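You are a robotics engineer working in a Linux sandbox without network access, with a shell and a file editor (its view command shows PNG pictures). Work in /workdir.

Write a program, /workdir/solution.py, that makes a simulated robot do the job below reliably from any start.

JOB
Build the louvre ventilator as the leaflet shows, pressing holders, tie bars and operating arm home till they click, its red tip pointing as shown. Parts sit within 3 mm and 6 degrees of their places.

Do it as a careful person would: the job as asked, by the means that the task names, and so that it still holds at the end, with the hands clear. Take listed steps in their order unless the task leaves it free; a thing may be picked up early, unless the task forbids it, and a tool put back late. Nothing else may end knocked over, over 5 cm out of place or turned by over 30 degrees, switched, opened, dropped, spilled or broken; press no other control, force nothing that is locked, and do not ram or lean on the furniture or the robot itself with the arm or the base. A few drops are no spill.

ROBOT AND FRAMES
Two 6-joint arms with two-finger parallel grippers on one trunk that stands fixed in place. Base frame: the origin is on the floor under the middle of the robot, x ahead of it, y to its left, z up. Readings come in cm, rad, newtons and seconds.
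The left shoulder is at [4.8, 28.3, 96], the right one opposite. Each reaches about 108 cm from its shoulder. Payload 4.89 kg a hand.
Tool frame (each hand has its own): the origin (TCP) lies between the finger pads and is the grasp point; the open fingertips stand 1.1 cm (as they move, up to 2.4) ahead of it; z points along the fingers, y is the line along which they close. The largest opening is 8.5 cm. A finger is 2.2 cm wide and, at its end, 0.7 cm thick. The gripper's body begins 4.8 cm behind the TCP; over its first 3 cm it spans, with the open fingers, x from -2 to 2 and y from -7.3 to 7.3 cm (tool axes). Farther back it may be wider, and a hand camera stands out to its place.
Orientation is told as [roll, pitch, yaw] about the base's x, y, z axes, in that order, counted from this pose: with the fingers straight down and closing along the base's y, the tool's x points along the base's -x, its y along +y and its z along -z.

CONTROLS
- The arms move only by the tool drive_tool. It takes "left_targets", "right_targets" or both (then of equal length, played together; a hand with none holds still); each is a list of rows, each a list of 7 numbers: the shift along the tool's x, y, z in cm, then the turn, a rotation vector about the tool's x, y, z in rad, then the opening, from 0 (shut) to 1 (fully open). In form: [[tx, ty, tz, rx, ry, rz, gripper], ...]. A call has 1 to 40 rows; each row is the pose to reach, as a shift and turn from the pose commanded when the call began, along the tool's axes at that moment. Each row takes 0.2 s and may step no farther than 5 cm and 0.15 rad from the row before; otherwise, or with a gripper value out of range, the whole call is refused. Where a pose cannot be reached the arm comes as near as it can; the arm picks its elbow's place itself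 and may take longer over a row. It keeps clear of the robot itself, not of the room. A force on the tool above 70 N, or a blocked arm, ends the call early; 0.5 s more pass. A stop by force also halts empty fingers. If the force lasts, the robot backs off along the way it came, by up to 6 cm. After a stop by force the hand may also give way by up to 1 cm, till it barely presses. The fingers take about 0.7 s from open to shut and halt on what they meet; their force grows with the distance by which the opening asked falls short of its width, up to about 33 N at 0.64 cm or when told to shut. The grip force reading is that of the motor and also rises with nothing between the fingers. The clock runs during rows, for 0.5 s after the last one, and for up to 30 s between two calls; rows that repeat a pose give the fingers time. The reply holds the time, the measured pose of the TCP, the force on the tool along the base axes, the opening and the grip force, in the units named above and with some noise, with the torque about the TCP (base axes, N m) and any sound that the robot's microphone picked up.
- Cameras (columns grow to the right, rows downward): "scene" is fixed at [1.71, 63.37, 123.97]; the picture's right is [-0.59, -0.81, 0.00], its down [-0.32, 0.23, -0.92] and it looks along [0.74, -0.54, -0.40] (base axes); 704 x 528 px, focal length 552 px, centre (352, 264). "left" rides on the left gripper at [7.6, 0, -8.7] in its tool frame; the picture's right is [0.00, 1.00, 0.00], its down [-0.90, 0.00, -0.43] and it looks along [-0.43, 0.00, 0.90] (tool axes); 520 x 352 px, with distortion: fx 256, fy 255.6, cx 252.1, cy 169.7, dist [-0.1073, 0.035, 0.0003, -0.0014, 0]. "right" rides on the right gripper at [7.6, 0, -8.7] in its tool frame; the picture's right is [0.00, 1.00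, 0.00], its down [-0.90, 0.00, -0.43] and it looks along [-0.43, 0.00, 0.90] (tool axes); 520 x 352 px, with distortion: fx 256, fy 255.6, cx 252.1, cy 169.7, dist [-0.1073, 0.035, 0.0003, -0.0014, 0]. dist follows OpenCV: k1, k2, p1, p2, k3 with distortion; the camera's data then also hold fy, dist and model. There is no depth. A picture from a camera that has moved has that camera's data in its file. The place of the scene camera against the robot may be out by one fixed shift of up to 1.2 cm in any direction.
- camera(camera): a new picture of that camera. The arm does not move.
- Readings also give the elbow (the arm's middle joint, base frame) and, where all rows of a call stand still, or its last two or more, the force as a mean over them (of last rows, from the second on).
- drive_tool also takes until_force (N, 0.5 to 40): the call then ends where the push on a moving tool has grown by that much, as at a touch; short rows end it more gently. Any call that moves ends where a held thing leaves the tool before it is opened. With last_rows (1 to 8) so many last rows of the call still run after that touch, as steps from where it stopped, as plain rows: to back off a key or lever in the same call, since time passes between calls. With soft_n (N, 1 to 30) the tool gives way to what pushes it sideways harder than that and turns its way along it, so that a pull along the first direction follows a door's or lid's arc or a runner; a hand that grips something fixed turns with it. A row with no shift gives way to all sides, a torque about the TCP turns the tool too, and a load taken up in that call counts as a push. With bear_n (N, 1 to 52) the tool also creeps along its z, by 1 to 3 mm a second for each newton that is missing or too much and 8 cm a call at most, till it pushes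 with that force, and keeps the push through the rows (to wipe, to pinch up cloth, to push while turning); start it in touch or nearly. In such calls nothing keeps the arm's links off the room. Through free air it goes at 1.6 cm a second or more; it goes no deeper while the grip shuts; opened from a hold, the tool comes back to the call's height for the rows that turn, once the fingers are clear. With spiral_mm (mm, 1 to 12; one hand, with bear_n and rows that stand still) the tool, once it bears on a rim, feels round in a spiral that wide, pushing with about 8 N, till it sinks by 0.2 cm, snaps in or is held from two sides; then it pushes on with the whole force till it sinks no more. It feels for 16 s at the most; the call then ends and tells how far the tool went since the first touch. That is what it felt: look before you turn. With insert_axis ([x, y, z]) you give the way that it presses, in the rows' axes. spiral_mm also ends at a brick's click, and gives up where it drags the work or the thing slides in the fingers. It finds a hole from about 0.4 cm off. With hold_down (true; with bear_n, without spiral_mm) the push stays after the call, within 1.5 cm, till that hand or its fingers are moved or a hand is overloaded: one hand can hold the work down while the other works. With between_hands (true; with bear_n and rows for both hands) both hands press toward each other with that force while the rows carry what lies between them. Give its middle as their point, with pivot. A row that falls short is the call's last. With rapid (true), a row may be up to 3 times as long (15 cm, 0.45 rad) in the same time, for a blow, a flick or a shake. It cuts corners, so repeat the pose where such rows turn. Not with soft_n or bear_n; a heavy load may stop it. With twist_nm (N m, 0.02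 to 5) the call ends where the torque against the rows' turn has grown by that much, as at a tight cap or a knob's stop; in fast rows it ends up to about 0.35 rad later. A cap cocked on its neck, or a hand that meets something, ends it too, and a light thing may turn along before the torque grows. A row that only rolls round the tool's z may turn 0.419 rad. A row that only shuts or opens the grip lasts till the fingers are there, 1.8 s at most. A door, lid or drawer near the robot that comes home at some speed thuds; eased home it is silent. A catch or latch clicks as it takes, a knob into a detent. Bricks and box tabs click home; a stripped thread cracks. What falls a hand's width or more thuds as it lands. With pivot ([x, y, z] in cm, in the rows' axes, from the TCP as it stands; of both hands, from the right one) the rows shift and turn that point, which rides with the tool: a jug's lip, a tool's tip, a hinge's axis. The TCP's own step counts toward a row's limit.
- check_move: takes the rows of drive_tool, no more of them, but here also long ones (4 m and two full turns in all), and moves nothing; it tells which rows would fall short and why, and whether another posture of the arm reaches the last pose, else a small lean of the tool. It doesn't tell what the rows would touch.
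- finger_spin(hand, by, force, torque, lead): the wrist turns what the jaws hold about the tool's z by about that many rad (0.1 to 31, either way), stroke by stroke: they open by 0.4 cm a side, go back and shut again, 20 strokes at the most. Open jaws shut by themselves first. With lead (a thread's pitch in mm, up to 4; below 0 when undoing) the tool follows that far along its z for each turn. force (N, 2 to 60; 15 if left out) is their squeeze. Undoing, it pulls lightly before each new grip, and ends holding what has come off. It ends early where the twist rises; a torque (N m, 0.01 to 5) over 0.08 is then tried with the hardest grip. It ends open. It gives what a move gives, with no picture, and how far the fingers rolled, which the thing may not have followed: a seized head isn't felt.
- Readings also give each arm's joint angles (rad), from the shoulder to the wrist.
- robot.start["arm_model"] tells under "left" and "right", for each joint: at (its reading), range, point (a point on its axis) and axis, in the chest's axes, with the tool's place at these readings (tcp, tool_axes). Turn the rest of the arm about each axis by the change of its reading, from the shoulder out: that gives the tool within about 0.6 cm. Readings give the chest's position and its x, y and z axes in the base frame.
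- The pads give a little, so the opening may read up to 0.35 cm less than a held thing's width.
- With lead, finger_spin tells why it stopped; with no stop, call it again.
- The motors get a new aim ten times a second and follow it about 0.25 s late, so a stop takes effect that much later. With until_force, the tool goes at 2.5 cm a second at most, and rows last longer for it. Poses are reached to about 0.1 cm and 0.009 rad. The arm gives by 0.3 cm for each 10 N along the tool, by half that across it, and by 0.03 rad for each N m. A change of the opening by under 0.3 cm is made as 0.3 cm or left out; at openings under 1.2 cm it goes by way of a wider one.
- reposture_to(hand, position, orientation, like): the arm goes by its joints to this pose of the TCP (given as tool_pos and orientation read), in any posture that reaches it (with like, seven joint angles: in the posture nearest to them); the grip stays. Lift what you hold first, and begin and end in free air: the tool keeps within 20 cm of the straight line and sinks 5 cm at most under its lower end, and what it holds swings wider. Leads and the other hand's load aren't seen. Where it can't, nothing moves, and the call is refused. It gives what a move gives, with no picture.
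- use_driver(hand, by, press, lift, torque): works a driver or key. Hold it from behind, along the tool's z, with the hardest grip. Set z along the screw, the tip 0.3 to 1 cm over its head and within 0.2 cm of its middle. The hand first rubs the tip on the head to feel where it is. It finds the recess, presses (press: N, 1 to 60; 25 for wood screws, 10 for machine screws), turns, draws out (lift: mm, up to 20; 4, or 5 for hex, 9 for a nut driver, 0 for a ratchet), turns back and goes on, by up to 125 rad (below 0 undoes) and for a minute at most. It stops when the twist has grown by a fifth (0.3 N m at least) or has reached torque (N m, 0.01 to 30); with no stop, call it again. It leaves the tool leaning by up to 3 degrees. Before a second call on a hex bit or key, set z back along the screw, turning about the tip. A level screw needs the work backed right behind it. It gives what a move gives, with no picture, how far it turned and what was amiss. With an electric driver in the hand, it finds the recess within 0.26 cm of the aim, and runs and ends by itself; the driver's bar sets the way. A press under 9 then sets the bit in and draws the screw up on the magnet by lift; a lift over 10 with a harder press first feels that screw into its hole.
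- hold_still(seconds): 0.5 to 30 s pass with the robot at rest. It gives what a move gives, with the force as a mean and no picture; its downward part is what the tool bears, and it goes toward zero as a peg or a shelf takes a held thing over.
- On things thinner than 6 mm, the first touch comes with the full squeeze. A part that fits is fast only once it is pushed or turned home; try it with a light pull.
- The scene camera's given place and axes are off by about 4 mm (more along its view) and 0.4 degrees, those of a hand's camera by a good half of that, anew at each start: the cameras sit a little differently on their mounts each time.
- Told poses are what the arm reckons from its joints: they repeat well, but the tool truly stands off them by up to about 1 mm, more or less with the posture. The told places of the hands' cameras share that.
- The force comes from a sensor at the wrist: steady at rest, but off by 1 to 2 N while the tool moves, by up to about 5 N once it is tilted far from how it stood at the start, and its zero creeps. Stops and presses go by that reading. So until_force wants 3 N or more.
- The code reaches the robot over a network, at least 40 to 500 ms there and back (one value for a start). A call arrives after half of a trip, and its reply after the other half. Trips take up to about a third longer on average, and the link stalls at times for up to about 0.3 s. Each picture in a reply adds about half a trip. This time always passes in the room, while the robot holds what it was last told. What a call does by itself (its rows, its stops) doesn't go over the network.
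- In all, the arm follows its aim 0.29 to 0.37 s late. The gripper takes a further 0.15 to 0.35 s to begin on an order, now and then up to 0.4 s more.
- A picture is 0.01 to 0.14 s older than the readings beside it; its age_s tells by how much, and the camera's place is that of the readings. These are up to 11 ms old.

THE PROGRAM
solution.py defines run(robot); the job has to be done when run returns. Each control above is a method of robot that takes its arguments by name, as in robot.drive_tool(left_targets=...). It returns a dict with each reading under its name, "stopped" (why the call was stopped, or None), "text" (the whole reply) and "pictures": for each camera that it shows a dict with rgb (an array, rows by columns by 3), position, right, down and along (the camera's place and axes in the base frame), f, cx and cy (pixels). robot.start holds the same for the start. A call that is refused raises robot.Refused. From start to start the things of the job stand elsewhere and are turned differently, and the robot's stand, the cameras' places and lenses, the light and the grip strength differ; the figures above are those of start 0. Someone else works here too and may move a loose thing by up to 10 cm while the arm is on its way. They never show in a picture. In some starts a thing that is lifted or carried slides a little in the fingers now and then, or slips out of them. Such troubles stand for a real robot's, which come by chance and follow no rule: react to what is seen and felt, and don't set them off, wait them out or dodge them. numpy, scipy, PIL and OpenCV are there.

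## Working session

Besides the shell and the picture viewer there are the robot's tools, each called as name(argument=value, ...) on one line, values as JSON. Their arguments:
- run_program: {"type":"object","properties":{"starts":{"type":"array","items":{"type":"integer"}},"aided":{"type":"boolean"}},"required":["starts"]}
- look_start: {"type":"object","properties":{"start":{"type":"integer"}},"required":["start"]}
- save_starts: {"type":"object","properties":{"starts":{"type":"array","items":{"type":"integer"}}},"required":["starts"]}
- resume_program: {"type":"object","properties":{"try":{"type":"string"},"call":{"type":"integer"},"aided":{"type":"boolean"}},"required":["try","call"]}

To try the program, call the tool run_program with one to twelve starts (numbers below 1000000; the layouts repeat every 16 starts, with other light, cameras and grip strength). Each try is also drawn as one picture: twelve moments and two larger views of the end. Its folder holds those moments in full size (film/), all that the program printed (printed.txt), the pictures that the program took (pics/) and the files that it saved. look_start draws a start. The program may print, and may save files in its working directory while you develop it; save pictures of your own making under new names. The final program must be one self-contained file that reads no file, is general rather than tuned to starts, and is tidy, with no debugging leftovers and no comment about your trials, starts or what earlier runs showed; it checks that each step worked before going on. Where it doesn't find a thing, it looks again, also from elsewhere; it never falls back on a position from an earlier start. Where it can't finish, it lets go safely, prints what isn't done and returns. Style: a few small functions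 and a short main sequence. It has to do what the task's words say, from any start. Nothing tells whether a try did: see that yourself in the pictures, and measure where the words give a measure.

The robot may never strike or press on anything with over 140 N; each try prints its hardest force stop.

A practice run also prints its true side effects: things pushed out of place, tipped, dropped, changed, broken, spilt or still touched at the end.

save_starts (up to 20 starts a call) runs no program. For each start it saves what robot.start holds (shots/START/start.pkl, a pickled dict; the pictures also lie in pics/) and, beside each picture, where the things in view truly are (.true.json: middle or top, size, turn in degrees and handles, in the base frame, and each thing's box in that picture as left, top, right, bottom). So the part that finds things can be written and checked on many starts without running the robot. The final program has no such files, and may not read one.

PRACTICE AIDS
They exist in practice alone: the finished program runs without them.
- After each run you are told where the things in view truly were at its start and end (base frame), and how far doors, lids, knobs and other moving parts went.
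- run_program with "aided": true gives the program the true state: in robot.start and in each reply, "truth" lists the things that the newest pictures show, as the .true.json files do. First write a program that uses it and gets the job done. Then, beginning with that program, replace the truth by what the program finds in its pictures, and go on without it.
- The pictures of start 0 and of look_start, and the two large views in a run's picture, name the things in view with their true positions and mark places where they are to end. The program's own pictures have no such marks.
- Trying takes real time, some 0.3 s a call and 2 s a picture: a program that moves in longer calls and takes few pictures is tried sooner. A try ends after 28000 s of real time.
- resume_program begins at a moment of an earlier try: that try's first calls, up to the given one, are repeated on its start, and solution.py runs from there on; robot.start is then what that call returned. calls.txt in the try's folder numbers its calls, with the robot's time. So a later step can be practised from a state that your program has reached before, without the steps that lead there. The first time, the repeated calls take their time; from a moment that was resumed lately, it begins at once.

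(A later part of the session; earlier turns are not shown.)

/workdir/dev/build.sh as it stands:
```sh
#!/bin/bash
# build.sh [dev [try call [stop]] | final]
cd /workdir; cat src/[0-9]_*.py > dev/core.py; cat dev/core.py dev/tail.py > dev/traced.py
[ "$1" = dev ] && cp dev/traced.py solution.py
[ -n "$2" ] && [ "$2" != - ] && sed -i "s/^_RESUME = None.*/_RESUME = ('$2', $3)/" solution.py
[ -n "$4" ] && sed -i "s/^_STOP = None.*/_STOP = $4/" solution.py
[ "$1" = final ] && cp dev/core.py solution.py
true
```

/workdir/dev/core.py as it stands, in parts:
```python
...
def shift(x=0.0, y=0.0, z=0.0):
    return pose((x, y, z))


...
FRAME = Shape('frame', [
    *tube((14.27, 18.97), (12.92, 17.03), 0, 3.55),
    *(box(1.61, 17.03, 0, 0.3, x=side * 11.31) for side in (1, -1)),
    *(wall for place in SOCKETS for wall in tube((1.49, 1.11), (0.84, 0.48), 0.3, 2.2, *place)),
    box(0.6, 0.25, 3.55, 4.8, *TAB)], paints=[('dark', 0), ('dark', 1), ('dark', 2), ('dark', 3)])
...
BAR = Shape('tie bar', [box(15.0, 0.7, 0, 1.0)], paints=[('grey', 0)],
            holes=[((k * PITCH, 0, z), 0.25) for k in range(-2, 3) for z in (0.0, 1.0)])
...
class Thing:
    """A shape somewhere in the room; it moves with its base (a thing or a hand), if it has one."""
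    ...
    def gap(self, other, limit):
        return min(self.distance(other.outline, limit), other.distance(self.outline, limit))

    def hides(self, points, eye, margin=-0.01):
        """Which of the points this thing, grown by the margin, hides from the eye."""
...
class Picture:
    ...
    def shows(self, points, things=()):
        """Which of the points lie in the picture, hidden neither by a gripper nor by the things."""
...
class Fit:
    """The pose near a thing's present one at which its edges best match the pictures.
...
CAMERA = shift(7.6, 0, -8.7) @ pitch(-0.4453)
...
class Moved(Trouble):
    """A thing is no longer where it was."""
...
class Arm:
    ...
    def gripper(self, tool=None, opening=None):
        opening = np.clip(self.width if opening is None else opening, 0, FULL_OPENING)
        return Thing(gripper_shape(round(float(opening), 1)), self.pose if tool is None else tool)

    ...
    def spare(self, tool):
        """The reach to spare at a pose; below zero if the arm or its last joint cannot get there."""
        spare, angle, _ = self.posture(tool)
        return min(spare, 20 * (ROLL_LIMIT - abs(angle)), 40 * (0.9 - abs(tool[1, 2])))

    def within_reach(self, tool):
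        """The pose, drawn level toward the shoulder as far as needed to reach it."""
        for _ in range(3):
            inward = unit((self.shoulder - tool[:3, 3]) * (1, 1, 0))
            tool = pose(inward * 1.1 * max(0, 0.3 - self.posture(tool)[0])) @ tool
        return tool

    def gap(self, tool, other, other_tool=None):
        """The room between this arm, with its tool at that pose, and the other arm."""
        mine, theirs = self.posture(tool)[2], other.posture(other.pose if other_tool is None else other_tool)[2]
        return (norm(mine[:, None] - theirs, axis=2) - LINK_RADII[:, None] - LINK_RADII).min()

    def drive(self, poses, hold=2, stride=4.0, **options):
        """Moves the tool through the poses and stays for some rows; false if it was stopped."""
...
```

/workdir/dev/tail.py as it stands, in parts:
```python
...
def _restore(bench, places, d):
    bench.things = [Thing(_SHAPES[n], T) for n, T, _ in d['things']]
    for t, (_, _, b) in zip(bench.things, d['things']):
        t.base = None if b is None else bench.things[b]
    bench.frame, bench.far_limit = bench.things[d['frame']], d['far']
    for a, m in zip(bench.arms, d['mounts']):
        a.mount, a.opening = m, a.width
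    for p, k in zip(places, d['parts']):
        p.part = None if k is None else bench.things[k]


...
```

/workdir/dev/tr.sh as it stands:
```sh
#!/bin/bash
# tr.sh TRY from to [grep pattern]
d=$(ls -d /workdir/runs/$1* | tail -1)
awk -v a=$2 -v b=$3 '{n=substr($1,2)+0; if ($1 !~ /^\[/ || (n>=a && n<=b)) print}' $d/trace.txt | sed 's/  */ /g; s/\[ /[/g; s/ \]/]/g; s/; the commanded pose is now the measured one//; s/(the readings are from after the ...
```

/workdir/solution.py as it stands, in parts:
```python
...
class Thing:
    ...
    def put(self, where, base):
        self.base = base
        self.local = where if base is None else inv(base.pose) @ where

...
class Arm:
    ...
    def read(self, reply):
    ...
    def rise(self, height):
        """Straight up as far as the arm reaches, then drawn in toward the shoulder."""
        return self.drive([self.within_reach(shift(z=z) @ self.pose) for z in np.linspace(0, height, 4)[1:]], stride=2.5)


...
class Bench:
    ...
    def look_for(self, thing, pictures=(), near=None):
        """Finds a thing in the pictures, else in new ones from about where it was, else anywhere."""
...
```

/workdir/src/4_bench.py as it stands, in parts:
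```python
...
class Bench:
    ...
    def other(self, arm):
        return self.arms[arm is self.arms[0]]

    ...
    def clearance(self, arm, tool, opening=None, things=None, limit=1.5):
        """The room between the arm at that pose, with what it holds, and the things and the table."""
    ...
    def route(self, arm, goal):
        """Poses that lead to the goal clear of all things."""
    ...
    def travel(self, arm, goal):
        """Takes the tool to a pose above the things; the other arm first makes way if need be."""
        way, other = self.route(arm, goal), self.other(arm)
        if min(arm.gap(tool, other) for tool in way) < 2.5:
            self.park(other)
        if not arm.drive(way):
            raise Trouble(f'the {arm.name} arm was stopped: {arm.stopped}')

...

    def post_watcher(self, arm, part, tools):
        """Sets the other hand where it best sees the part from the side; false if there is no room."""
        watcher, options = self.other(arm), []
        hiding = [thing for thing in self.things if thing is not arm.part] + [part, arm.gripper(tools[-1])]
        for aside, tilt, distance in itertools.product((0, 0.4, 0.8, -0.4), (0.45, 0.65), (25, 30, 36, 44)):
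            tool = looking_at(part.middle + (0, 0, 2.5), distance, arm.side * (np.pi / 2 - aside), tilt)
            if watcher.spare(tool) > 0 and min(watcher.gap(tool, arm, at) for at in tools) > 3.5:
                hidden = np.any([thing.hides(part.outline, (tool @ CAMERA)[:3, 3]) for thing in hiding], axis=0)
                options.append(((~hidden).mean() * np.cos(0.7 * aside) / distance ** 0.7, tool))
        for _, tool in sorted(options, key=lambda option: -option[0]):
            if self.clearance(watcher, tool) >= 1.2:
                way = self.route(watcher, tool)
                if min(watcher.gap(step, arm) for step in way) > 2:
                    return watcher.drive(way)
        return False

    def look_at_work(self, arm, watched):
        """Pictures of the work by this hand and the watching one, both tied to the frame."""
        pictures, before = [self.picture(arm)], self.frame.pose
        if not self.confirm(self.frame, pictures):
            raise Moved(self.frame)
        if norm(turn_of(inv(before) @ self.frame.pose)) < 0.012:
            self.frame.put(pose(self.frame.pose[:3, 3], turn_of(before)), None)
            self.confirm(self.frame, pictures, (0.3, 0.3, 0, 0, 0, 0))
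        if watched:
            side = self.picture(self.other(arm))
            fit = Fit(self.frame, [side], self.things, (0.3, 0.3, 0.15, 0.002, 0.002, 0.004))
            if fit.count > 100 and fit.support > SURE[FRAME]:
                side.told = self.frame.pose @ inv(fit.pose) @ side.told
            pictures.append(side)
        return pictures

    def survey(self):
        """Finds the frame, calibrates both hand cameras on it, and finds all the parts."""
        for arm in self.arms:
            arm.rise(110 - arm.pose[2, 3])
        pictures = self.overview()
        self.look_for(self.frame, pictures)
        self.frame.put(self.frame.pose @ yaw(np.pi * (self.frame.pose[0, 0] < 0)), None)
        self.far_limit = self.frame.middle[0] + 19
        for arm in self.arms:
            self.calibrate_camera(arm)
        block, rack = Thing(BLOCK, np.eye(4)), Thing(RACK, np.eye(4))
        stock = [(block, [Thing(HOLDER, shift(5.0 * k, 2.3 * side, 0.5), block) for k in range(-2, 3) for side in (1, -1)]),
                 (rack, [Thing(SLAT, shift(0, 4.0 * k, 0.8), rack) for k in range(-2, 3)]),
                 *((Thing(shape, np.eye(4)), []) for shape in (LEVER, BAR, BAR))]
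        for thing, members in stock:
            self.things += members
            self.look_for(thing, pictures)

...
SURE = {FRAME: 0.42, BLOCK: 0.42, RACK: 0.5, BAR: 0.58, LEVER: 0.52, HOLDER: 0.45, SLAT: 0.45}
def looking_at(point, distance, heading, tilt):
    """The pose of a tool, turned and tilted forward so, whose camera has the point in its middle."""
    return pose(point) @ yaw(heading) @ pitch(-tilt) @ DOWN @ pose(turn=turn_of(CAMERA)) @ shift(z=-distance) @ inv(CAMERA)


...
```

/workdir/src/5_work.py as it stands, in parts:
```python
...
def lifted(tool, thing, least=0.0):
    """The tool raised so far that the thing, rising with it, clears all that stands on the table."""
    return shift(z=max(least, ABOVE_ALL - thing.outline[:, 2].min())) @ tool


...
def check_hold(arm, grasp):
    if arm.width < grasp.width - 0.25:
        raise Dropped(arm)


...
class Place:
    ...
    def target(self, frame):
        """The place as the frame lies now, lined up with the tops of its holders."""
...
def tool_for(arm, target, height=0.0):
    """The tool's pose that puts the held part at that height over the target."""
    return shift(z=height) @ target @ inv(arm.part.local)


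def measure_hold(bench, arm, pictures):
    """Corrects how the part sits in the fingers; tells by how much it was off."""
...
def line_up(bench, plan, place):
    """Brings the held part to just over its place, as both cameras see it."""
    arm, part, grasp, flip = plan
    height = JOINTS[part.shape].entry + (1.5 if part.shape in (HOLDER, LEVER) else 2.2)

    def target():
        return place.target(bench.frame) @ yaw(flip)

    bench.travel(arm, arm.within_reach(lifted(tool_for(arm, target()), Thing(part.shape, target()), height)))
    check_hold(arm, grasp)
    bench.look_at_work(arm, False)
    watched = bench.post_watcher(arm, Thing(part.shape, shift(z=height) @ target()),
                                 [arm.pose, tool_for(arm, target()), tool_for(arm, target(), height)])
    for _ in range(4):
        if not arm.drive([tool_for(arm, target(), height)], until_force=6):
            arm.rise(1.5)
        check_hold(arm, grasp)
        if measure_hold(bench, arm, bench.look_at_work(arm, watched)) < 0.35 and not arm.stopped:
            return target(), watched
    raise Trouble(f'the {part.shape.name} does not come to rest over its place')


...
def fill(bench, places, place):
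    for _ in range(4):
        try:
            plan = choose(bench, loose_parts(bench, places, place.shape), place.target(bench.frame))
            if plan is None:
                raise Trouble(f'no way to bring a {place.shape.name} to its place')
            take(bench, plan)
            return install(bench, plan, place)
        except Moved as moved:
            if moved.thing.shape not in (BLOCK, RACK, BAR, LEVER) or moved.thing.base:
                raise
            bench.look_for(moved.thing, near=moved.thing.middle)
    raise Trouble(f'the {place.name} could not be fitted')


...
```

```bash
cd /workdir; dev/tr.sh 016 0 999 "FILLED|TEXT|!!" | cut -c1-110 | grep -v snap; dev/tr.sh 016 465 490
```

```text
[67] FILLED holder 1 [88.29 18.4 74.6 0.1 0.02 -179.98] t 158
[94] FILLED holder 2 [88.29 11.72 74.6 0. 0.26 -179.98] t 214
[122] FILLED holder 3 [88.29 5.05 74.6 0.11 0.15 -179.98] t 272
[149] FILLED holder 4 [88.31 -1.63 74.6 0.02 0.07 -179.98] t 321
[177] FILLED holder 5 [88.32 -8.34 74.6 0.09 -0.03 -179.98] t 370
[205] FILLED holder 6 [65.75 18.43 74.6 0.12 -0.5 -179.98] t 426
[231] FILLED holder 7 [65.71 11.76 74.6 -0.03 0.04 -179.98] t 475
[257] FILLED holder 8 [65.73 5.05 74.6 0.01 -0.11 -179.98] t 522
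[285] FILLED holder 9 [65.72 -1.62 74.6 0.13 -0.3 -179.98] t 573
[313] FILLED holder 10 [65.73 -8.34 74.6 0.03 0.21 -179.98] t 623
[344] FILLED slat 1 [76.92 18.4 76.63 -0. 0.13 0.03] t 680
[374] FILLED slat 2 [77.06 11.73 76.61 0. -0.06 0.01] t 739
[406] FILLED slat 3 [77.03 4.96 76.6 0. 0.12 -0.03] t 800
[439] FILLED slat 4 [76.98 -1.69 76.58 -0. 0.03 0.07] t 863
[472] FILLED slat 5 [76.93 -8.39 76.54 0. 0.01 -0.] t 926
[480] !! take Dropped the tie bar slipped out of the fingers
[480] !! fill Dropped the tie bar slipped out of the fingers
[465] drive l [77.02 -8.44 83.45 -0.1 -9.63 0.11] miss [0.03 -0. 0.03] F [0.4 1.4 -1.2] [-0.19 0.06 -0.04] w 0.40 
[466] drive l [77.02 -8.44 83.22 -0.1 -9.63 0.11] miss [0.03 -0. 0.] F [0.3 1.4 -1.4] [-0.17 0.04 -0.04] w 0.40 
[467] drive l [76.96 -8.46 83.23 0.24 -9.8 -0.29] miss [-0.03 -0.02 0.21] F [0.1 1.6 1.6] [-0.17 -0.19 0.03] w 0.40 
[467] slide_down 0.0s
[468] drive l [76.97 -8.46 83.02 0.24 -9.8 -0.29] miss [0.01 0. -0.21] F [0.6 0.9 0.] [-0.14 0.07 0.] w 1.08 
[469] drive l [76.97 -8.46 90.14 0.24 -9.8 -0.29] miss [0. 0. 0.03] F [-0.1 1.3 -0.8] [-0.19 -0.03 -0.04] w 1.08 
[470] drive l [76.97 -8.46 90.13 0.24 -9.8 -0.29] miss [0. 0. -0.01] F [0. 1.3 -0.7] [-0.2 -0.03 -0.04] w 8.52 
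[471] fit frame p1/1 n240 s0.56 w0.55 [76.99 5.04 74. 0. 0. -0.08] d [0.03 -0.01 0. 0. 0. -0.1] 
[471] fit frame p1/1 n241 s0.55 w0.53 [76.97 5.02 74. 0. 0. 0.02] d [-0.02 -0.02 0. 0. 0. 0.] 
[472] fit frame p1/1 n284 s0.63 w0.55 [77.01 5.11 74. 0. 0. -0.01] d [0.04 0.09 -0. 0. 0. -0.03] 
[472] fit slat p2/2 n89 s0.72 w0.54 [76.93 -8.39 76.54 0. 0.01 -0.] d [-0.06 0. -0.06 0. 0.01 0.] ERR [-0.07 0.01 -0.06] 0
[472] is_seated True 0.0s
[472] FILLED slat 5 [76.93 -8.39 76.54 0. 0.01 -0.] t 926
[472] choose ('right', array([86.9 , -39.37, 74. , 0. , 0. , 167.58]), 'hold', array([3.9 , 0. , 2.82, 0. , 24. , 180.]), 3.1) 0.2s
[474] drive r [83.1 -38.6 89.63 -5.17 -23.56 -12.38] miss [0.01 -0.07 -0.03] F [-1. 0.4 0.4] [-0.04 -0.07 0.03] w 8.52 
[475] fit tie bar p1/1 n87 s0.81 w0.80 [86.96 -39.39 74. 0. 0. 167.53] d [0.05 -0.02 0. 0. 0. -0.05] 
[476] drive r [83.21 -38.51 89.65 -5.19 -23.67 -12.38] miss [0.06 0.04 0.02] F [-1.1 -0.4 0.2] [0.04 -0.11 0.04] w 2.52 
[477] drive r [83.07 -38.51 77.28 -5.28 -23.13 -12.32] miss [-0.08 0.04 -0.04] F [-1.7 -0.2 0.4] [0.03 -0.19 0.06] w 2.52 
[478] drive r [83.16 -38.57 76.78 -4.74 -23.54 -12.61] miss [0.01 -0.02 -0.04] F [-1.5 -0.4 0.5] [0.05 -0.14 0.06] w 2.52 
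[479] drive r [83.15 -38.57 76.79 -4.74 -23.54 -12.61] miss [-0.01 0. 0.01] F [-1.5 -0.4 1.] [0.11 0.04 0.06] w 1.40 
[480] drive r [83.14 -38.59 85.48 -4.74 -23.54 -12.61] miss [-0.02 -0. -4.27] F [-1.1 0.1 0.] [-0.02 -0.13 0.01] w 0.00 stopped in row 5 (right hand): the held thing left the tool
[480] !! take Dropped the tie bar slipped out of the fingers
[480] !! fill Dropped the tie bar slipped out of the fingers
[481] drive l [51.93 52.02 105.97 -0. -0.11 -0.17] miss [-0.07 0.02 -0.03] F [0.6 0.7 0.1] [-0.1 0.08 0.] w 8.52 
[482] drive r [52.01 -52.01 106.07 -0.12 -0.11 -0.23] miss [0.01 -0.01 0.07] F [-0.3 -0.5 -0.1] [0.07 -0.03 0.02] w 0.00 
```

View /workdir/runs/016_start1/film.png

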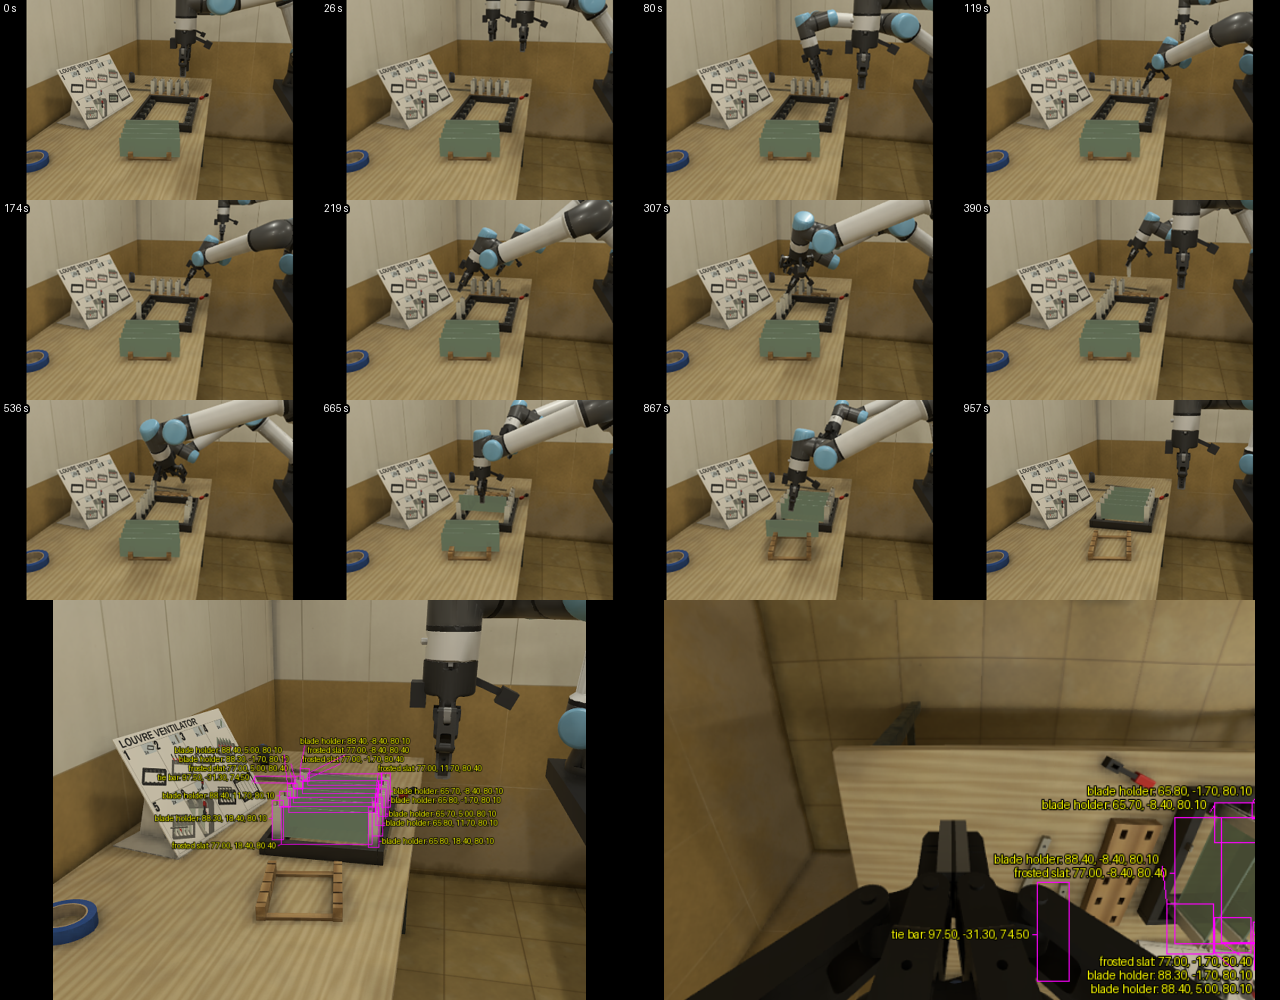

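```bash
cd /workdir; python3 - <<'E'
p='src/5_work.py'; s=open(p).read()
s=s.replace("""        except Moved as moved:
""","""        except Dropped as dropped:
            part, dropped.arm.part = dropped.arm.part, None
            part.put(part.pose, None)
            bench.things.remove(part)
            dropped.arm.rise(8)
            bench.look_for(part, near=part.middle)
        except Moved as moved:
""")
open(p,'w').write(s)
E
dev/build.sh dev 016_start1 472; grep -n "^_RESUME" solution.py; sed -n '470,474p' runs/016_start1/calls.txt
```

```text
1284:_RESUME = ('016_start1', 472)
470 925.9 s drive_tool
471 926.1 s camera
472 926.4 s camera
473 930.7 s drive_tool
474 933.5 s drive_tool
```

resume_program(try="016_start1", call=472, aided=true)

```text
start 1: the program ran to its end; ended at 980 s after 23 calls; force stops 0; side effects: vent bar2 is still touched; picture: runs/017_start1/film.png
truly, at the start (base frame, cm): frosted slat middle [75.6, 48.1, 78.6], turned -80.0 degrees; frosted slat middle [76.3, 44.2, 78.6], turned -80.0 degrees; frosted slat middle [77.1, 40.2, 78.6], turned -80.0 degrees; frosted slat middle [77.8, 36.3, 78.6], turned -80.0 degrees; frosted slat middle [78.5, 32.4, 78.6], turned -80.0 degrees; blade holder middle [70.9, -19.2, 80.0], turned -93.0 degrees; blade holder middle [70.7, -23.8, 80.0], turned -93.0 degrees; blade holder middle [75.9, -19.4, 80.0], turned -93.0 degrees; blade holder middle [75.7, -24.0, 80.0], turned -93.0 degrees; blade holder middle [80.9, -19.7, 80.0], turned -93.0 degrees; blade holder middle [80.7, -24.3, 80.0], turned -93.0 degrees; blade holder middle [85.9, -19.9, 80.0], turned -93.0 degrees; blade holder middle [85.7, -24.5, 80.0], turned -93.0 degrees; blade holder middle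 [90.9, -20.2, 80.0], turned -93.0 degrees; blade holder middle [90.7, -24.8, 80.0], turned -93.0 degrees; tie bar middle [97.5, -31.3, 74.5], turned 0.0 degrees
truly, at the end (base frame, cm): frosted slat middle [77.0, 18.4, 80.4], turned -90.0 degrees; frosted slat middle [77.0, 11.7, 80.4], turned -90.0 degrees; frosted slat middle [77.0, 5.0, 80.4], turned -90.0 degrees; frosted slat middle [77.0, -1.7, 80.4], turned -90.0 degrees; frosted slat middle [77.0, -8.4, 80.4], turned -90.0 degrees; blade holder middle [88.3, 18.4, 80.1], turned -90.0 degrees; blade holder middle [88.4, 11.7, 80.1], turned -90.0 degrees; blade holder middle [88.3, -1.7, 80.1], turned -90.0 degrees; blade holder middle [88.4, 5.0, 80.1], turned -90.0 degrees; blade holder middle [65.8, 18.4, 80.1], turned -90.0 degrees; blade holder middle [88.4, -8.4, 80.1], turned -90.0 degrees; blade holder middle [65.7, 5.0, 80.1], turned -90.0 degrees; blade holder middle [65.8, 11.7, 80.1], turned -90.0 degrees; blade holder middle [65.7, -8.4, 80.1], turned -90.0 degrees; blade holder middle [65.8, -1.7, 80.1], turned -90.0 degrees; tie bar middle [97.5, -31.3, 74.5], turned 0.0 degrees
   if not arm.drive(self.route(arm, arm.parking)):
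           ~~~~~~~~~^^^^^^^^^^^^^^^^^^^^^^^^^^^^^^
  File "solution.py", line 1217, in wrapped
    r = plain(*a, **k)
  File "solution.py", line 607, in drive
    self.read(self.robot.drive_tool(**{f'{self.name}_targets': rows}, **options))
              ~~~~~~~~~~~~~~~~~~~~~^^^^^^^^^^^^^^^^^^^^^^^^^^^^^^^^^^^^^^^^^^^^^
  File "solution.py", line 1195, in call
    r = getattr(s.robot, name)(**kw)
           ~~~~~~~~~~~~^^
Refused: 1.0023529411764704 is not a number from 0 to 1

calls 494 t 980 real 32 cpu 2
```

```bash
cd /workdir; dev/tr.sh 017 472 500 | head -40
```

```text
[472] choose ('right', array([86.9 , -39.37, 74. , 0. , 0. , 167.58]), 'hold', array([3.9 , 0. , 2.82, 0. , 24. , 180.]), 3.1) 0.3s
[474] drive r [83.06 -38.58 89.64 -5.08 -23.35 -12.55] miss [-0.03 -0.05 -0.02] F [-1.1 0.1 0.5] [-0.03 -0.09 0.03] w 8.52 
[475] fit tie bar p1/1 n87 s0.82 w0.82 [86.94 -39.36 74. 0. 0. 167.58] d [0.04 0.01 0. 0. 0. -0.] 
[476] drive r [83.18 -38.47 89.69 -5.34 -23.52 -12.38] miss [0.04 0.06 0.05] F [-1.1 -0.3 0.1] [0.03 -0.12 0.05] w 2.52 
[477] drive r [83.08 -38.51 77.36 -5.34 -23.52 -12.38] miss [-0.06 0.02 0.04] F [-1.5 -0.4 0.4] [0.05 -0.16 0.08] w 2.52 
[478] drive r [83.09 -38.55 76.78 -4.91 -23.27 -12.61] miss [-0.05 -0.02 -0.04] F [-1.4 -0.3 0.6] [0.03 -0.13 0.05] w 2.52 
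[479] drive r [83.09 -38.54 76.79 -4.94 -23.38 -12.61] miss [0. 0.01 0.01] F [-1.9 -0.2 1.4] [0.03 -0.06 0.04] w 1.40 
[480] drive r [83.11 -38.54 86.05 -4.91 -23.27 -12.61] miss [0.07 0.02 -3.7] F [-1.1 -0.5 0.] [0.06 -0.13 0.05] w 0.00 stopped in row 5 (right hand): the held thing left the tool
[480] !! take Dropped the tie bar slipped out of the fingers
[481] drive r [83.13 -38.53 94.02 -4.91 -23.27 -12.61] miss [0.02 0.01 -0.03] F [-1.2 -0.1 -0.1] [0.01 -0.13 0.03] w 0.00 
[482] drive r [79.14 -32.76 97.71 -5.68 -6.75 -40.11] miss [0.02 0.02 0.03] F [-0.8 -0.5 -0.2] [0.05 -0.11 0.03] w 8.52 
[484] drive r [76.67 -39.43 97.64 0.13 -8.31 0.11] miss [-0.04 -0.05 -0.04] F [-0.9 -0.3 0.4] [0.05 -0.11 0.02] w 8.52 
[486] drive r [79.12 -45.92 97.73 5.61 -6.51 39.99] miss [0. 0.07 0.05] F [-1.1 -0.6 0.4] [0.06 -0.14 0.02] w 8.52 
[487] fit tie bar p3/3 n420 s0.77 w0.76 [86.61 -39.1 74. 0. 0. 167.2] d [0.31 -0.11 0. 0. 0. -0.69] 
[487] fit tie bar p3/3 n406 s0.59 w0.48 [80.07 -37.61 74. 0. 0. 167.21] d [-2.39 0.67 0. 0. 0. -0.68] 
[487] fit tie bar p3/3 n392 s0.61 w0.52 [80.07 -37.61 74. 0. 0. 167.21] d [-0.64 0.32 0. 0. 0. -0.68] 
[487] fit tie bar p3/3 n413 s0.58 w0.52 [93.13 -40.57 74. 0. 0. 167.19] d [-0.53 0.16 0. 0. 0. -0.69] 
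[487] fit tie bar p3/3 n409 s0.59 w0.52 [93.13 -40.57 74. 0. 0. 167.2] d [-2.28 0.51 0. 0. 0. -0.69] 
[487] fit tie bar p3/3 n335 s0.52 w0.47 [73.53 -36.12 74. 0. 0. 167.21] d [-0.53 0.41 0. 0. 0. -0.67] 
[487] locate tie bar True [86.61 -39.1 74. 0. 0. 167.2] 0.6s
[487] choose ('right', array([86.61, -39.1 , 74. , 0. , 0. , 167.2]), 'hold', array([3.9 , 0. , 2.82, 0. , 24. , 180.]), 3.1) 0.3s
[488] drive r [82.84 -38.22 89.65 -5.3 -23.65 -12.89] miss [0.03 0.01 -0.01] F [-0.9 -0.7 0.5] [0.09 -0.08 0.07] w 8.52 
[489] fit tie bar p1/1 n87 s0.82 w0.82 [86.63 -39.09 74. 0. 0. 167.17] d [0.02 0.01 0. 0. 0. -0.03] 
[490] drive r [82.87 -38.23 89.68 -5.37 -23.16 -12.78] miss [0.04 -0.01 0.03] F [-1.3 -0.5 0.4] [0.05 -0.13 0.07] w 2.60 
[491] drive r [82.86 -38.26 77.33 -5.17 -23.62 -12.89] miss [0.03 -0.04 0.01] F [-0.7 -0.2 0.3] [0.03 -0.05 0.05] w 2.60 
[492] drive r [82.85 -38.26 76.82 -5.17 -23.62 -12.89] miss [0.02 -0.04 -0.] F [-1.1 -0.1 0.7] [0.03 -0.07 0.06] w 2.60 
[493] drive r [82.86 -38.26 76.81 -5.38 -23.22 -12.78] miss [0.01 0. -0.01] F [-0.9 -0.3 0.7] [0.05 -0.06 0.06] w 1.40 
[494] drive r [82.77 -38.25 89.78 -5.17 -23.62 -12.89] miss [-0.11 0.05 -0.03] F [-0.8 -0.1 -0.6] [0.02 -0.06 0.02] w 1.40 
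[494] take 0.1s
[494] Traceback (most recent call last):
 File "solution.py", line 1316, in run
 _run(rec)
 ~~~~^^^^^
 File "solution.py", line 1165, in run
 fill(bench, places, place)
 ~~~~^^^^^^^^^^^^^^^^^^^^^^
 File "solution.py", line 1298, in fill
 _plain_fill(bench, places, place)
 ~~~~~~~~~~~^^^^^^^^^^^^^^^^^^^^^^
 File "solution.py", line 1217, in wrapped
```

```bash
cd /workdir; sed -i 's/a.mount, a.opening = m, a.width/a.mount, a.opening = m, min(a.width, 8.5)/' dev/tail.py; dev/build.sh dev 016_start1 472
```

```text
(no output)
```

resume_program(try="016_start1", call=472, aided=true)

```text
start 1: the program ran to its end; ended at 1077 s after 76 calls; force stops 0; side effects: vent bar2 is still touched; picture: runs/018_start1/film.png
truly, at the start (base frame, cm): frosted slat middle [75.6, 48.1, 78.6], turned -80.0 degrees; frosted slat middle [76.3, 44.2, 78.6], turned -80.0 degrees; frosted slat middle [77.1, 40.2, 78.6], turned -80.0 degrees; frosted slat middle [77.8, 36.3, 78.6], turned -80.0 degrees; frosted slat middle [78.5, 32.4, 78.6], turned -80.0 degrees; blade holder middle [70.9, -19.2, 80.0], turned -93.0 degrees; blade holder middle [70.7, -23.8, 80.0], turned -93.0 degrees; blade holder middle [75.9, -19.4, 80.0], turned -93.0 degrees; blade holder middle [75.7, -24.0, 80.0], turned -93.0 degrees; blade holder middle [80.9, -19.7, 80.0], turned -93.0 degrees; blade holder middle [80.7, -24.3, 80.0], turned -93.0 degrees; blade holder middle [85.9, -19.9, 80.0], turned -93.0 degrees; blade holder middle [85.7, -24.5, 80.0], turned -93.0 degrees; blade holder middle [90.9, -20.2, 80.0], turned -93.0 degrees; blade holder middle [90.7, -24.8, 80.0], turned -93.0 degrees; tie bar middle [97.5, -31.3, 74.5], turned 0.0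 degrees
truly, at the end (base frame, cm): frosted slat middle [77.0, 18.4, 80.4], turned -90.0 degrees; frosted slat middle [77.0, 11.7, 80.4], turned -90.0 degrees; frosted slat middle [77.0, 5.0, 80.4], turned -90.0 degrees; frosted slat middle [77.0, -1.7, 80.4], turned -90.0 degrees; frosted slat middle [77.0, -8.4, 80.4], turned -90.0 degrees; blade holder middle [88.4, 18.4, 80.1], turned -90.0 degrees; blade holder middle [88.4, 11.7, 80.1], turned -90.0 degrees; blade holder middle [88.3, -1.7, 80.1], turned -90.0 degrees; blade holder middle [88.4, 5.0, 80.1], turned -90.0 degrees; blade holder middle [65.8, 18.4, 80.1], turned -90.0 degrees; blade holder middle [88.4, -8.4, 80.1], turned -90.0 degrees; blade holder middle [65.7, 5.0, 80.1], turned -90.0 degrees; blade holder middle [65.8, 11.7, 80.1], turned -90.0 degrees; blade holder middle [65.7, -8.4, 80.1], turned -90.0 degrees; blade holder middle [65.8, -1.7, 80.1], turned -90.0 degrees; tie bar middle [97.5, -31.3, 74.5], turned 0.0 degrees
Stopped: the tie bar does not go in. Not done: far tie bar, near tie bar, operating arm
calls 548 t 1077 real 139 cpu 3
```

```bash
cd /workdir; dev/tr.sh 018 494 700 | grep -v "fit frame" | cut -c1-150 | head -110
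```

```text
[494] drive r [83.16 -38.46 89.78 -5.37 -23.28 -12.72] miss [0. 0.1 -0.03] F [-1. -0.2 -0.5] [0.01 -0.09 0.02] w 1.40 
[494] take 0.1s
[495] drive l [51.95 51.96 106.02 -0.12 -0.17 -0.17] miss [-0.05 -0.04 0.02] F [0.6 1.3 0.4] [-0.17 0.07 -0.01] w 8.52 
[497] drive r [88.33 1.09 90.63 23.78 0.02 89.78] miss [0.04 -0.08 0.02] F [-0.8 -1.5 -0.5] [0.17 -0.15 -0.01] w 1.40 
[500] drive l [88.2 13.66 101.94 -26.3 -0.19 -90.07] miss [-0.01 0. 0.04] F [0.4 1.6 -0.4] [-0.26 0.05 -0.03] w 8.52 
[500] watcher True 0.1s
[501] drive r [88.11 0.97 90.62 23.72 -0.17 89.32] miss [-0.05 0.04 0.01] F [-0.6 -0.9 -0.3] [0.07 -0.09 0.01] w 1.40 
[503] fit tie bar p2/2 n171 s0.72 w0.67 [88.11 4.94 87.77 -0.28 0.11 -90.76] d [-0.04 0.12 -0.03 -0.22 0. -0.13] 
[503] fit tie bar p2/2 n171 s0.72 w0.67 [88.11 4.94 87.77 -0.28 0.11 -90.76] d [-0.04 0.12 -0.04 -0.22 0. -0.13] 
[503] measure_hold 0.15820738520940392 0.1s
[503] line_up 0.5s
[504] drive r [88.22 0.9 88.8 23.77 -0.67 89.61] miss [0. 0. 0.02] F [-0.8 -1.2 0.] [0.09 -0.13 0.] w 1.40 
[505] drive r [88.26 0.92 88.41 24.29 -0.17 89.32] miss [0.04 0.02 0.18] F [-1. -1.7 4.6] [0.04 -0.13 -0.01] w 1.40 
[506] drive r [88.21 0.92 89.09 24.18 -0.12 89.32] miss [-0.05 0. -0.22] F [-0.6 -1.7 -0.6] [0.19 -0.1 0.01] w 1.40 
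[507] drive r [88.37 0.84 88.79 24.12 -0.28 88.81] miss [0.05 -0.06 0.01] F [-0.7 -1.4 -0.1] [0.11 -0.13 0.02] w 1.40 
[508] drive r [88.32 0.94 88.78 24.12 -0.06 89.32] miss [0. 0.04 0.] F [-0.5 -1.1 0.] [0.08 -0.08 0.02] w 1.40 
[509] drive r [88.34 0.95 88.41 24.29 -0.67 89.61] miss [0.02 0.05 0.18] F [-1.2 -0.1 3.4] [0.45 -0.12 0.01] w 1.40 
[510] drive r [88.25 0.9 89.14 23.72 -0.67 89.61] miss [-0.09 -0.05 -0.17] F [-0.3 -1.4 -0.3] [0.14 -0.07 0.01] w 1.40 
[511] drive r [88.16 0.88 88.81 24.12 -0.12 89.32] miss [0.04 -0.02 0.03] F [-0.7 -1.7 -0.3] [0.17 -0.11 0.] w 1.40 
[512] drive r [88.16 0.89 88.4 24.18 -0.17 89.32] miss [0.04 -0.01 0.17] F [-0.8 -0.7 3.8] [0.11 -0.12 0.] w 1.40 
[513] drive r [88.15 0.9 89.09 24.12 -0.12 89.32] miss [-0.01 0.01 -0.21] F [-0.4 -1.2 -0.5] [0.12 -0.07 0.01] w 1.40 
[514] drive r [88.21 1.02 88.78 24.06 -0.69 89.04] miss [-0.01 0.02 0.] F [-0.6 -1.2 -0.5] [0.12 -0.09 0.03] w 1.40 
[515] drive r [88.23 1.03 88.77 24.01 -0.06 89.32] miss [0.01 0.03 -0.01] F [-0.6 -1. -0.3] [0.08 -0.1 0.01] w 1.40 
[516] drive r [88.18 0.95 88.41 24.23 -0.37 89.38] miss [-0.04 -0.05 0.18] F [-0.3 -0.6 2.9] [0.34 -0.07 0.03] w 1.40 
[517] drive r [88.2 0.93 89.15 23.72 -0.37 89.38] miss [0.02 -0.02 -0.16] F [-0.5 -1. -0.6] [0.13 -0.08 0.01] w 1.40 
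[518] drive r [88.23 0.83 88.84 24.12 -0.28 89.32] miss [0.01 0.03 0.06] F [-0.3 -1.2 -0.5] [0.11 -0.06 0.03] w 1.40 
[519] drive r [88.22 0.84 88.41 24.23 -0.26 89.38] miss [0. 0.04 0.18] F [-0.8 -1.4 3.8] [0.15 -0.1 0.02] w 1.40 
[520] drive r [88.24 0.84 89.08 24.12 -0.28 89.32] miss [0.02 0. -0.23] F [-0.6 -1. -1.] [0.12 -0.11 -0.01] w 1.40 
[521] drive r [88.18 0.95 88.77 24.12 -0.28 89.32] miss [-0.11 -0.02 -0.01] F [-0.5 -1.3 -0.4] [0.14 -0.09 0.01] w 1.40 
[522] drive r [88.3 0.98 88.76 23.6 -0.37 89.38] miss [0.01 0.01 -0.02] F [-0.7 -1.3 -0.1] [0.12 -0.12 0.01] w 1.40 
[523] drive r [88.32 0.98 88.41 24.18 -0.29 89.32] miss [0.03 0.01 0.18] F [-0.7 -0.3 2.8] [0.29 -0.14 0.01] w 1.40 
[524] drive r [88.31 0.97 89.11 24.12 -0.17 89.32] miss [-0.01 -0.01 -0.2] F [-0.4 -1.2 -0.5] [0.12 -0.07 0.] w 1.40 
[525] drive r [88.16 0.82 88.8 24.12 -0.28 89.32] miss [0.01 -0.01 0.02] F [-0.5 -1.2 -0.6] [0.11 -0.1 0.01] w 1.40 
[526] drive r [88.13 0.83 88.42 24.18 -0.29 89.32] miss [-0.02 0. 0.19] F [-0.5 -0.8 3.2] [0.17 -0.1 0.02] w 1.40 
[527] drive r [88.16 0.81 89.17 24.12 -0.28 89.32] miss [0.03 -0.02 -0.15] F [-0.5 -1.2 -0.9] [0.14 -0.09 0.02] w 1.40 
[528] drive r [88.21 1. 88.74 23.6 -0.42 88.98] miss [0.06 0.03 -0.04] F [-0.6 -0.9 -0.3] [0.07 -0.09 0.02] w 1.40 
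[529] drive r [88.12 0.96 88.82 24.06 -0.12 89.44] miss [-0.03 -0.01 0.04] F [-0.7 -1.5 -0.1] [0.13 -0.12 0.] w 1.40 
[530] drive r [88.1 1. 88.4 24.17 -0.82 89.27] miss [-0.05 0.03 0.17] F [-1.1 -0.7 3.8] [0.08 -0.13 0.] w 1.40 
[531] drive r [88.09 0.99 89.07 24.17 -0.75 89.15] miss [-0.01 -0.01 -0.23] F [-1.1 -0.9 -0.5] [0.07 -0.16 -0.03] w 1.40 
[532] drive r [88.34 0.85 88.86 24.01 -0.09 89.38] miss [0.05 0.02 0.08] F [-0.8 -1.1 -0.4] [0.08 -0.13 0.] w 1.40 
[533] drive r [88.3 0.78 88.4 24.18 -0.1 89.5] miss [0.01 -0.05 0.17] F [-1.4 -1.6 3.3] [0.2 -0.11 0.02] w 1.40 
[534] drive r [88.3 0.78 89.09 24.01 -0.09 89.38] miss [0. 0. -0.21] F [-0.7 -0.7 -0.6] [0.06 -0.11 -0.01] w 1.40 
[535] drive r [88.42 0.92 88.77 24.01 -0.09 89.38] miss [0. 0.02 -0.01] F [-0.5 -0.9 -0.6] [0.07 -0.08 0.02] w 1.40 
[536] drive r [88.4 0.9 88.41 24.29 -0.73 89.21] miss [-0.02 0. 0.18] F [-0.5 -1. 3.3] [0.18 -0.06 0.01] w 1.40 
[537] drive r [88.42 0.85 89.16 24.06 -0.73 89.21] miss [0.02 -0.05 -0.15] F [-0.7 -1.3 -0.5] [0.14 -0.12 -0.02] w 1.40 
[538] drive r [88. 0.91 88.77 23.89 -0.09 89.38] miss [-0.02 0.01 -0.01] F [-0.7 -1.2 -0.5] [0.11 -0.11 0.02] w 1.40 
[539] drive r [88. 0.92 88.39 24.18 -0.33 89.21] miss [-0.02 0.02 0.16] F [-1.7 -1.3 3.4] [0.29 -0.09 0.1] w 1.40 
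[540] drive r [88.01 0.92 89.14 23.66 -0.28 89.04] miss [0.01 0. -0.15] F [-0.4 -1.3 -0.9] [0.17 -0.09 0.01] w 1.40 
[541] drive r [88.27 1.09 88.76 24.29 -0.45 89.61] miss [0.05 -0.01 -0.02] F [-0.7 -1.1 -0.4] [0.09 -0.13 0.] w 1.40 
[542] drive r [88.19 1.06 88.78 24.12 -0.09 89.38] miss [-0.03 -0.04 0.] F [-0.9 -1.1 -0.4] [0.11 -0.15 -0.03] w 1.40 
[543] drive r [88.23 1.17 88.36 23.78 -0.26 89.09] miss [0.01 0.07 0.13] F [-1.6 -1.3 3.1] [0.21 -0.09 0.09] w 1.40 
[544] drive r [88.23 1.15 89.17 23.6 -0.31 88.98] miss [0. -0.02 -0.09] F [-1. -1.2 -0.5] [0.13 -0.18 -0.04] w 1.40 
[544] !! feel_in Trouble the tie bar does not go in
[544] !! fill Trouble the tie bar does not go in
[546] drive l [51.98 52.04 105.99 0.17 0.11 0.11] miss [-0.02 0.04 -0.01] F [0.7 0.5 0.4] [-0.07 0.1 0.] w 8.52 
[548] drive r [52.09 -51.98 106.02 -0.17 0.4 0.17] miss [0.09 0.02 0.02] F [-0.4 0. -0.5] [-0.01 -0.04 0.02] w 1.40 
```

```bash
cd /workdir; dev/tr.sh 018 494 504 "fit frame"; cd dev; python3 replay.py 018 frame 498,502,503 1 >/dev/null
```

```text
[498] fit frame p1/1 n33 s0.55 w0.50 [76.9 4.94 74. 0. 0. -0.78] d [-0.07 -0.08 0. 0. 0. -0.8] 
[502] fit frame p1/1 n45 s0.66 w0.55 [76.91 5.07 74. 0. 0. -0.75] d [0.01 0.12 0. 0. 0. 0.03] 
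[502] fit frame p1/1 n34 s0.57 w0.53 [76.91 5.05 74. 0. 0. -0.78] d [0. -0.02 0. 0. 0. 0.] 
[503] fit frame p1/1 n189 s0.49 w0.48 [76.95 4.91 74.02 0. 0. -0.67] d [0.04 -0.14 0.02 0. 0. 0.11] 
```

View /workdir/view/a.png

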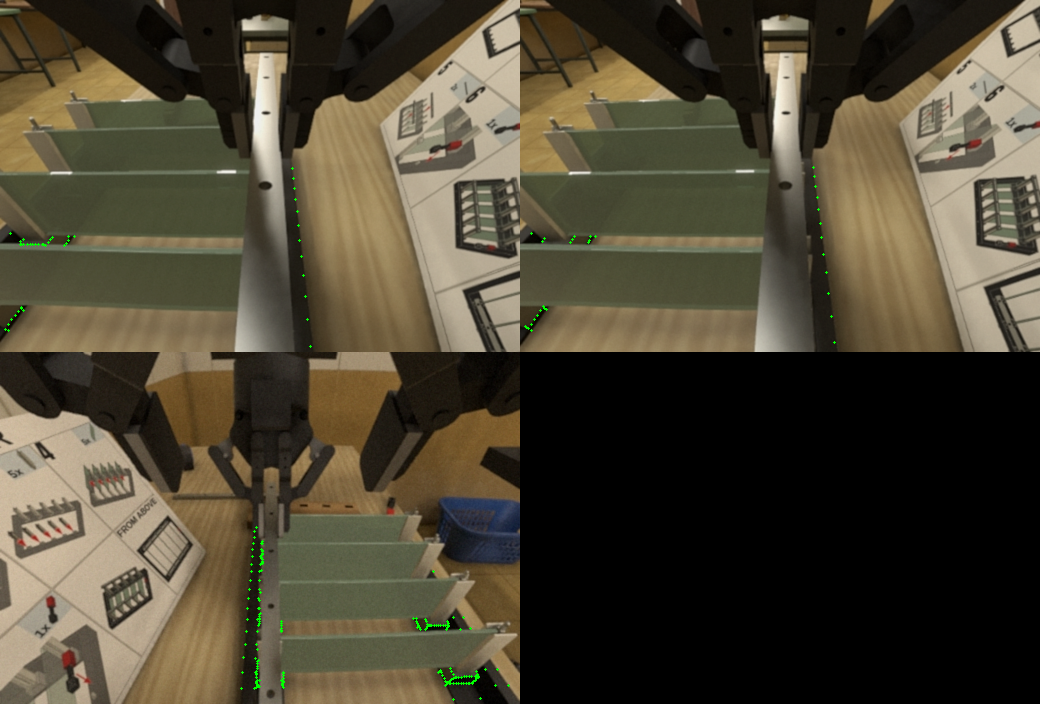

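```bash
cd /workdir; python3 - <<'E'
p='src/4_bench.py'; s=open(p).read()
old=s[s.index("    def post_watcher("):s.index("    def survey(")]
new='''    def post_watcher(self, arm, part, tools):
        """Sets the other hand where it best sees the part from the side; false if there is no room."""
        watcher, options = self.other(arm), []
        hiding = [thing for thing in self.things if thing is not arm.part] + [part, arm.gripper(tools[-1])]
        for heading, tilt, distance in itertools.product(np.arange(0, 2.1, 0.4), (0.45, 0.65), (25, 30, 36, 44)):
            tool = looking_at(part.middle + (0, 0, 2.5), distance, arm.side * heading, tilt)
            if watcher.spare(tool) > 0 and min(watcher.gap(tool, arm, at) for at in tools) > 3.5:
                hidden = np.any([thing.hides(part.outline, (tool @ CAMERA)[:3, 3]) for thing in hiding], axis=0)
                broadside = 1.5 - abs(tool[:3, 1] @ tools[-1][:3, 1])
                options.append(((~hidden).mean() * broadside ** 0.5 / distance ** 0.7, tool))
        for _, tool in sorted(options, key=lambda option: -option[0]):
            if self.clearance(watcher, tool) >= 1.2:
                way = self.route(watcher, tool)
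                if min(watcher.gap(step, arm) for step in way) > 2:
                    return watcher.drive(way)
        return False

    def check_frame(self, arm):
        """Takes a picture by this hand and corrects by it where the frame is for this hand."""
        picture, members = self.picture(arm), self.members(self.frame)
        kept, turned = (Fit(self.frame, [picture], self.things, spread, members)
                        for spread in ((0.3, 0.3, 0, 0, 0, 0), (1.0, 1.0, 0, 0, 0, 0.04)))
        fit = turned if turned.support > kept.support + 0.03 else kept
        if fit.weakest < SURE[FRAME]:
            raise Moved(self.frame)
        self.frame.put(fit.pose, None)
        return picture

    def side_view(self, watcher):
        """A picture by the watching hand, with its camera placed by the frame that it shows."""
        picture = self.picture(watcher)
        fit = Fit(self.frame, [picture], self.things, (0.3, 0.3, 0.15, 0.002, 0.002, 0.004), self.members(self.frame))
        if fit.count > 100 and fit.support > SURE[FRAME]:
            picture.told = self.frame.pose @ inv(fit.pose) @ picture.told
        return picture

    def look_at_work(self, arm, watched, check=True):
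        own = self.check_frame(arm) if check else self.picture(arm)
        return [own, self.side_view(self.other(arm))] if watched else [own]

'''
s=s.replace(old,new)
open(p,'w').write(s)
p='src/5_work.py'; s=open(p).read()
s=s.replace("""    bench.travel(arm, arm.within_reach(lifted(tool_for(arm, target()), Thing(part.shape, target()), height)))
    check_hold(arm, grasp)
    bench.look_at_work(arm, False)
""","""    aside = shift(-4.5, 0, 2) if part.shape is BAR else np.eye(4)
    bench.travel(arm, arm.within_reach(aside @ lifted(tool_for(arm, target()), Thing(part.shape, target()), height)))
    check_hold(arm, grasp)
    bench.check_frame(arm)
""")
s=s.replace("measure_hold(bench, arm, bench.look_at_work(arm, watched)) <","measure_hold(bench, arm, bench.look_at_work(arm, watched, part.shape is not BAR)) <")
open(p,'w').write(s)
E
dev/build.sh dev 016_start1 472
```

```text
(no output)
```

resume_program(try="016_start1", call=472, aided=true)

```text
start 1: the program ran to its end; ended at 1143 s after 98 calls; force stops 0; side effects: vent lever is still touched; picture: runs/019_start1/film.png
truly, at the start (base frame, cm): frosted slat middle [75.6, 48.1, 78.6], turned -80.0 degrees; frosted slat middle [76.3, 44.2, 78.6], turned -80.0 degrees; frosted slat middle [77.1, 40.2, 78.6], turned -80.0 degrees; frosted slat middle [77.8, 36.3, 78.6], turned -80.0 degrees; frosted slat middle [78.5, 32.4, 78.6], turned -80.0 degrees; blade holder middle [70.9, -19.2, 80.0], turned -93.0 degrees; blade holder middle [70.7, -23.8, 80.0], turned -93.0 degrees; blade holder middle [75.9, -19.4, 80.0], turned -93.0 degrees; blade holder middle [75.7, -24.0, 80.0], turned -93.0 degrees; blade holder middle [80.9, -19.7, 80.0], turned -93.0 degrees; blade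 holder middle [80.7, -24.3, 80.0], turned -93.0 degrees; blade holder middle [85.9, -19.9, 80.0], turned -93.0 degrees; blade holder middle [85.7, -24.5, 80.0], turned -93.0 degrees; blade holder middle [90.9, -20.2, 80.0], turned -93.0 degrees; blade holder middle [90.7, -24.8, 80.0], turned -93.0 degrees; tie bar middle [97.5, -31.3, 74.5], turned 0.0 degrees
truly, at the end (base frame, cm): frosted slat middle [77.0, 18.4, 80.4], turned -90.0 degrees; frosted slat middle [77.0, 11.7, 80.4], turned -90.0 degrees; frosted slat middle [77.0, 5.0, 80.4], turned -90.0 degrees; frosted slat middle [77.0, -1.7, 80.4], turned -90.0 degrees; frosted slat middle [77.0, -8.4, 80.4], turned -90.0 degrees; blade holder middle [88.3, 18.4, 80.1], turned -90.0 degrees; blade holder middle [88.4, 11.7, 80.1], turned -90.0 degrees; blade holder middle [88.3, -1.7, 80.1], turned -90.0 degrees; blade holder middle [88.4, 5.0, 80.1], turned -90.0 degrees; blade holder middle [65.8, 18.4, 80.1], turned -90.0 degrees; blade holder middle [88.4, -8.4, 80.1], turned -90.0 degrees; blade holder middle [65.7, 5.0, 80.1], turned -90.0 degrees; blade holder middle [65.8, 11.7, 80.1], turned -90.0 degrees; blade holder middle [65.7, -8.4, 80.1], turned -90.0 degrees; blade holder middle [65.8, -1.7, 80.1], turned -90.0 degrees; tie bar middle [65.7, 5.0, 84.9], turned -90.0 degrees
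Stopped: cannot see how the operating arm sits in the fingers. Not done: operating arm
calls 570 t 1143 real 187 cpu 6
```

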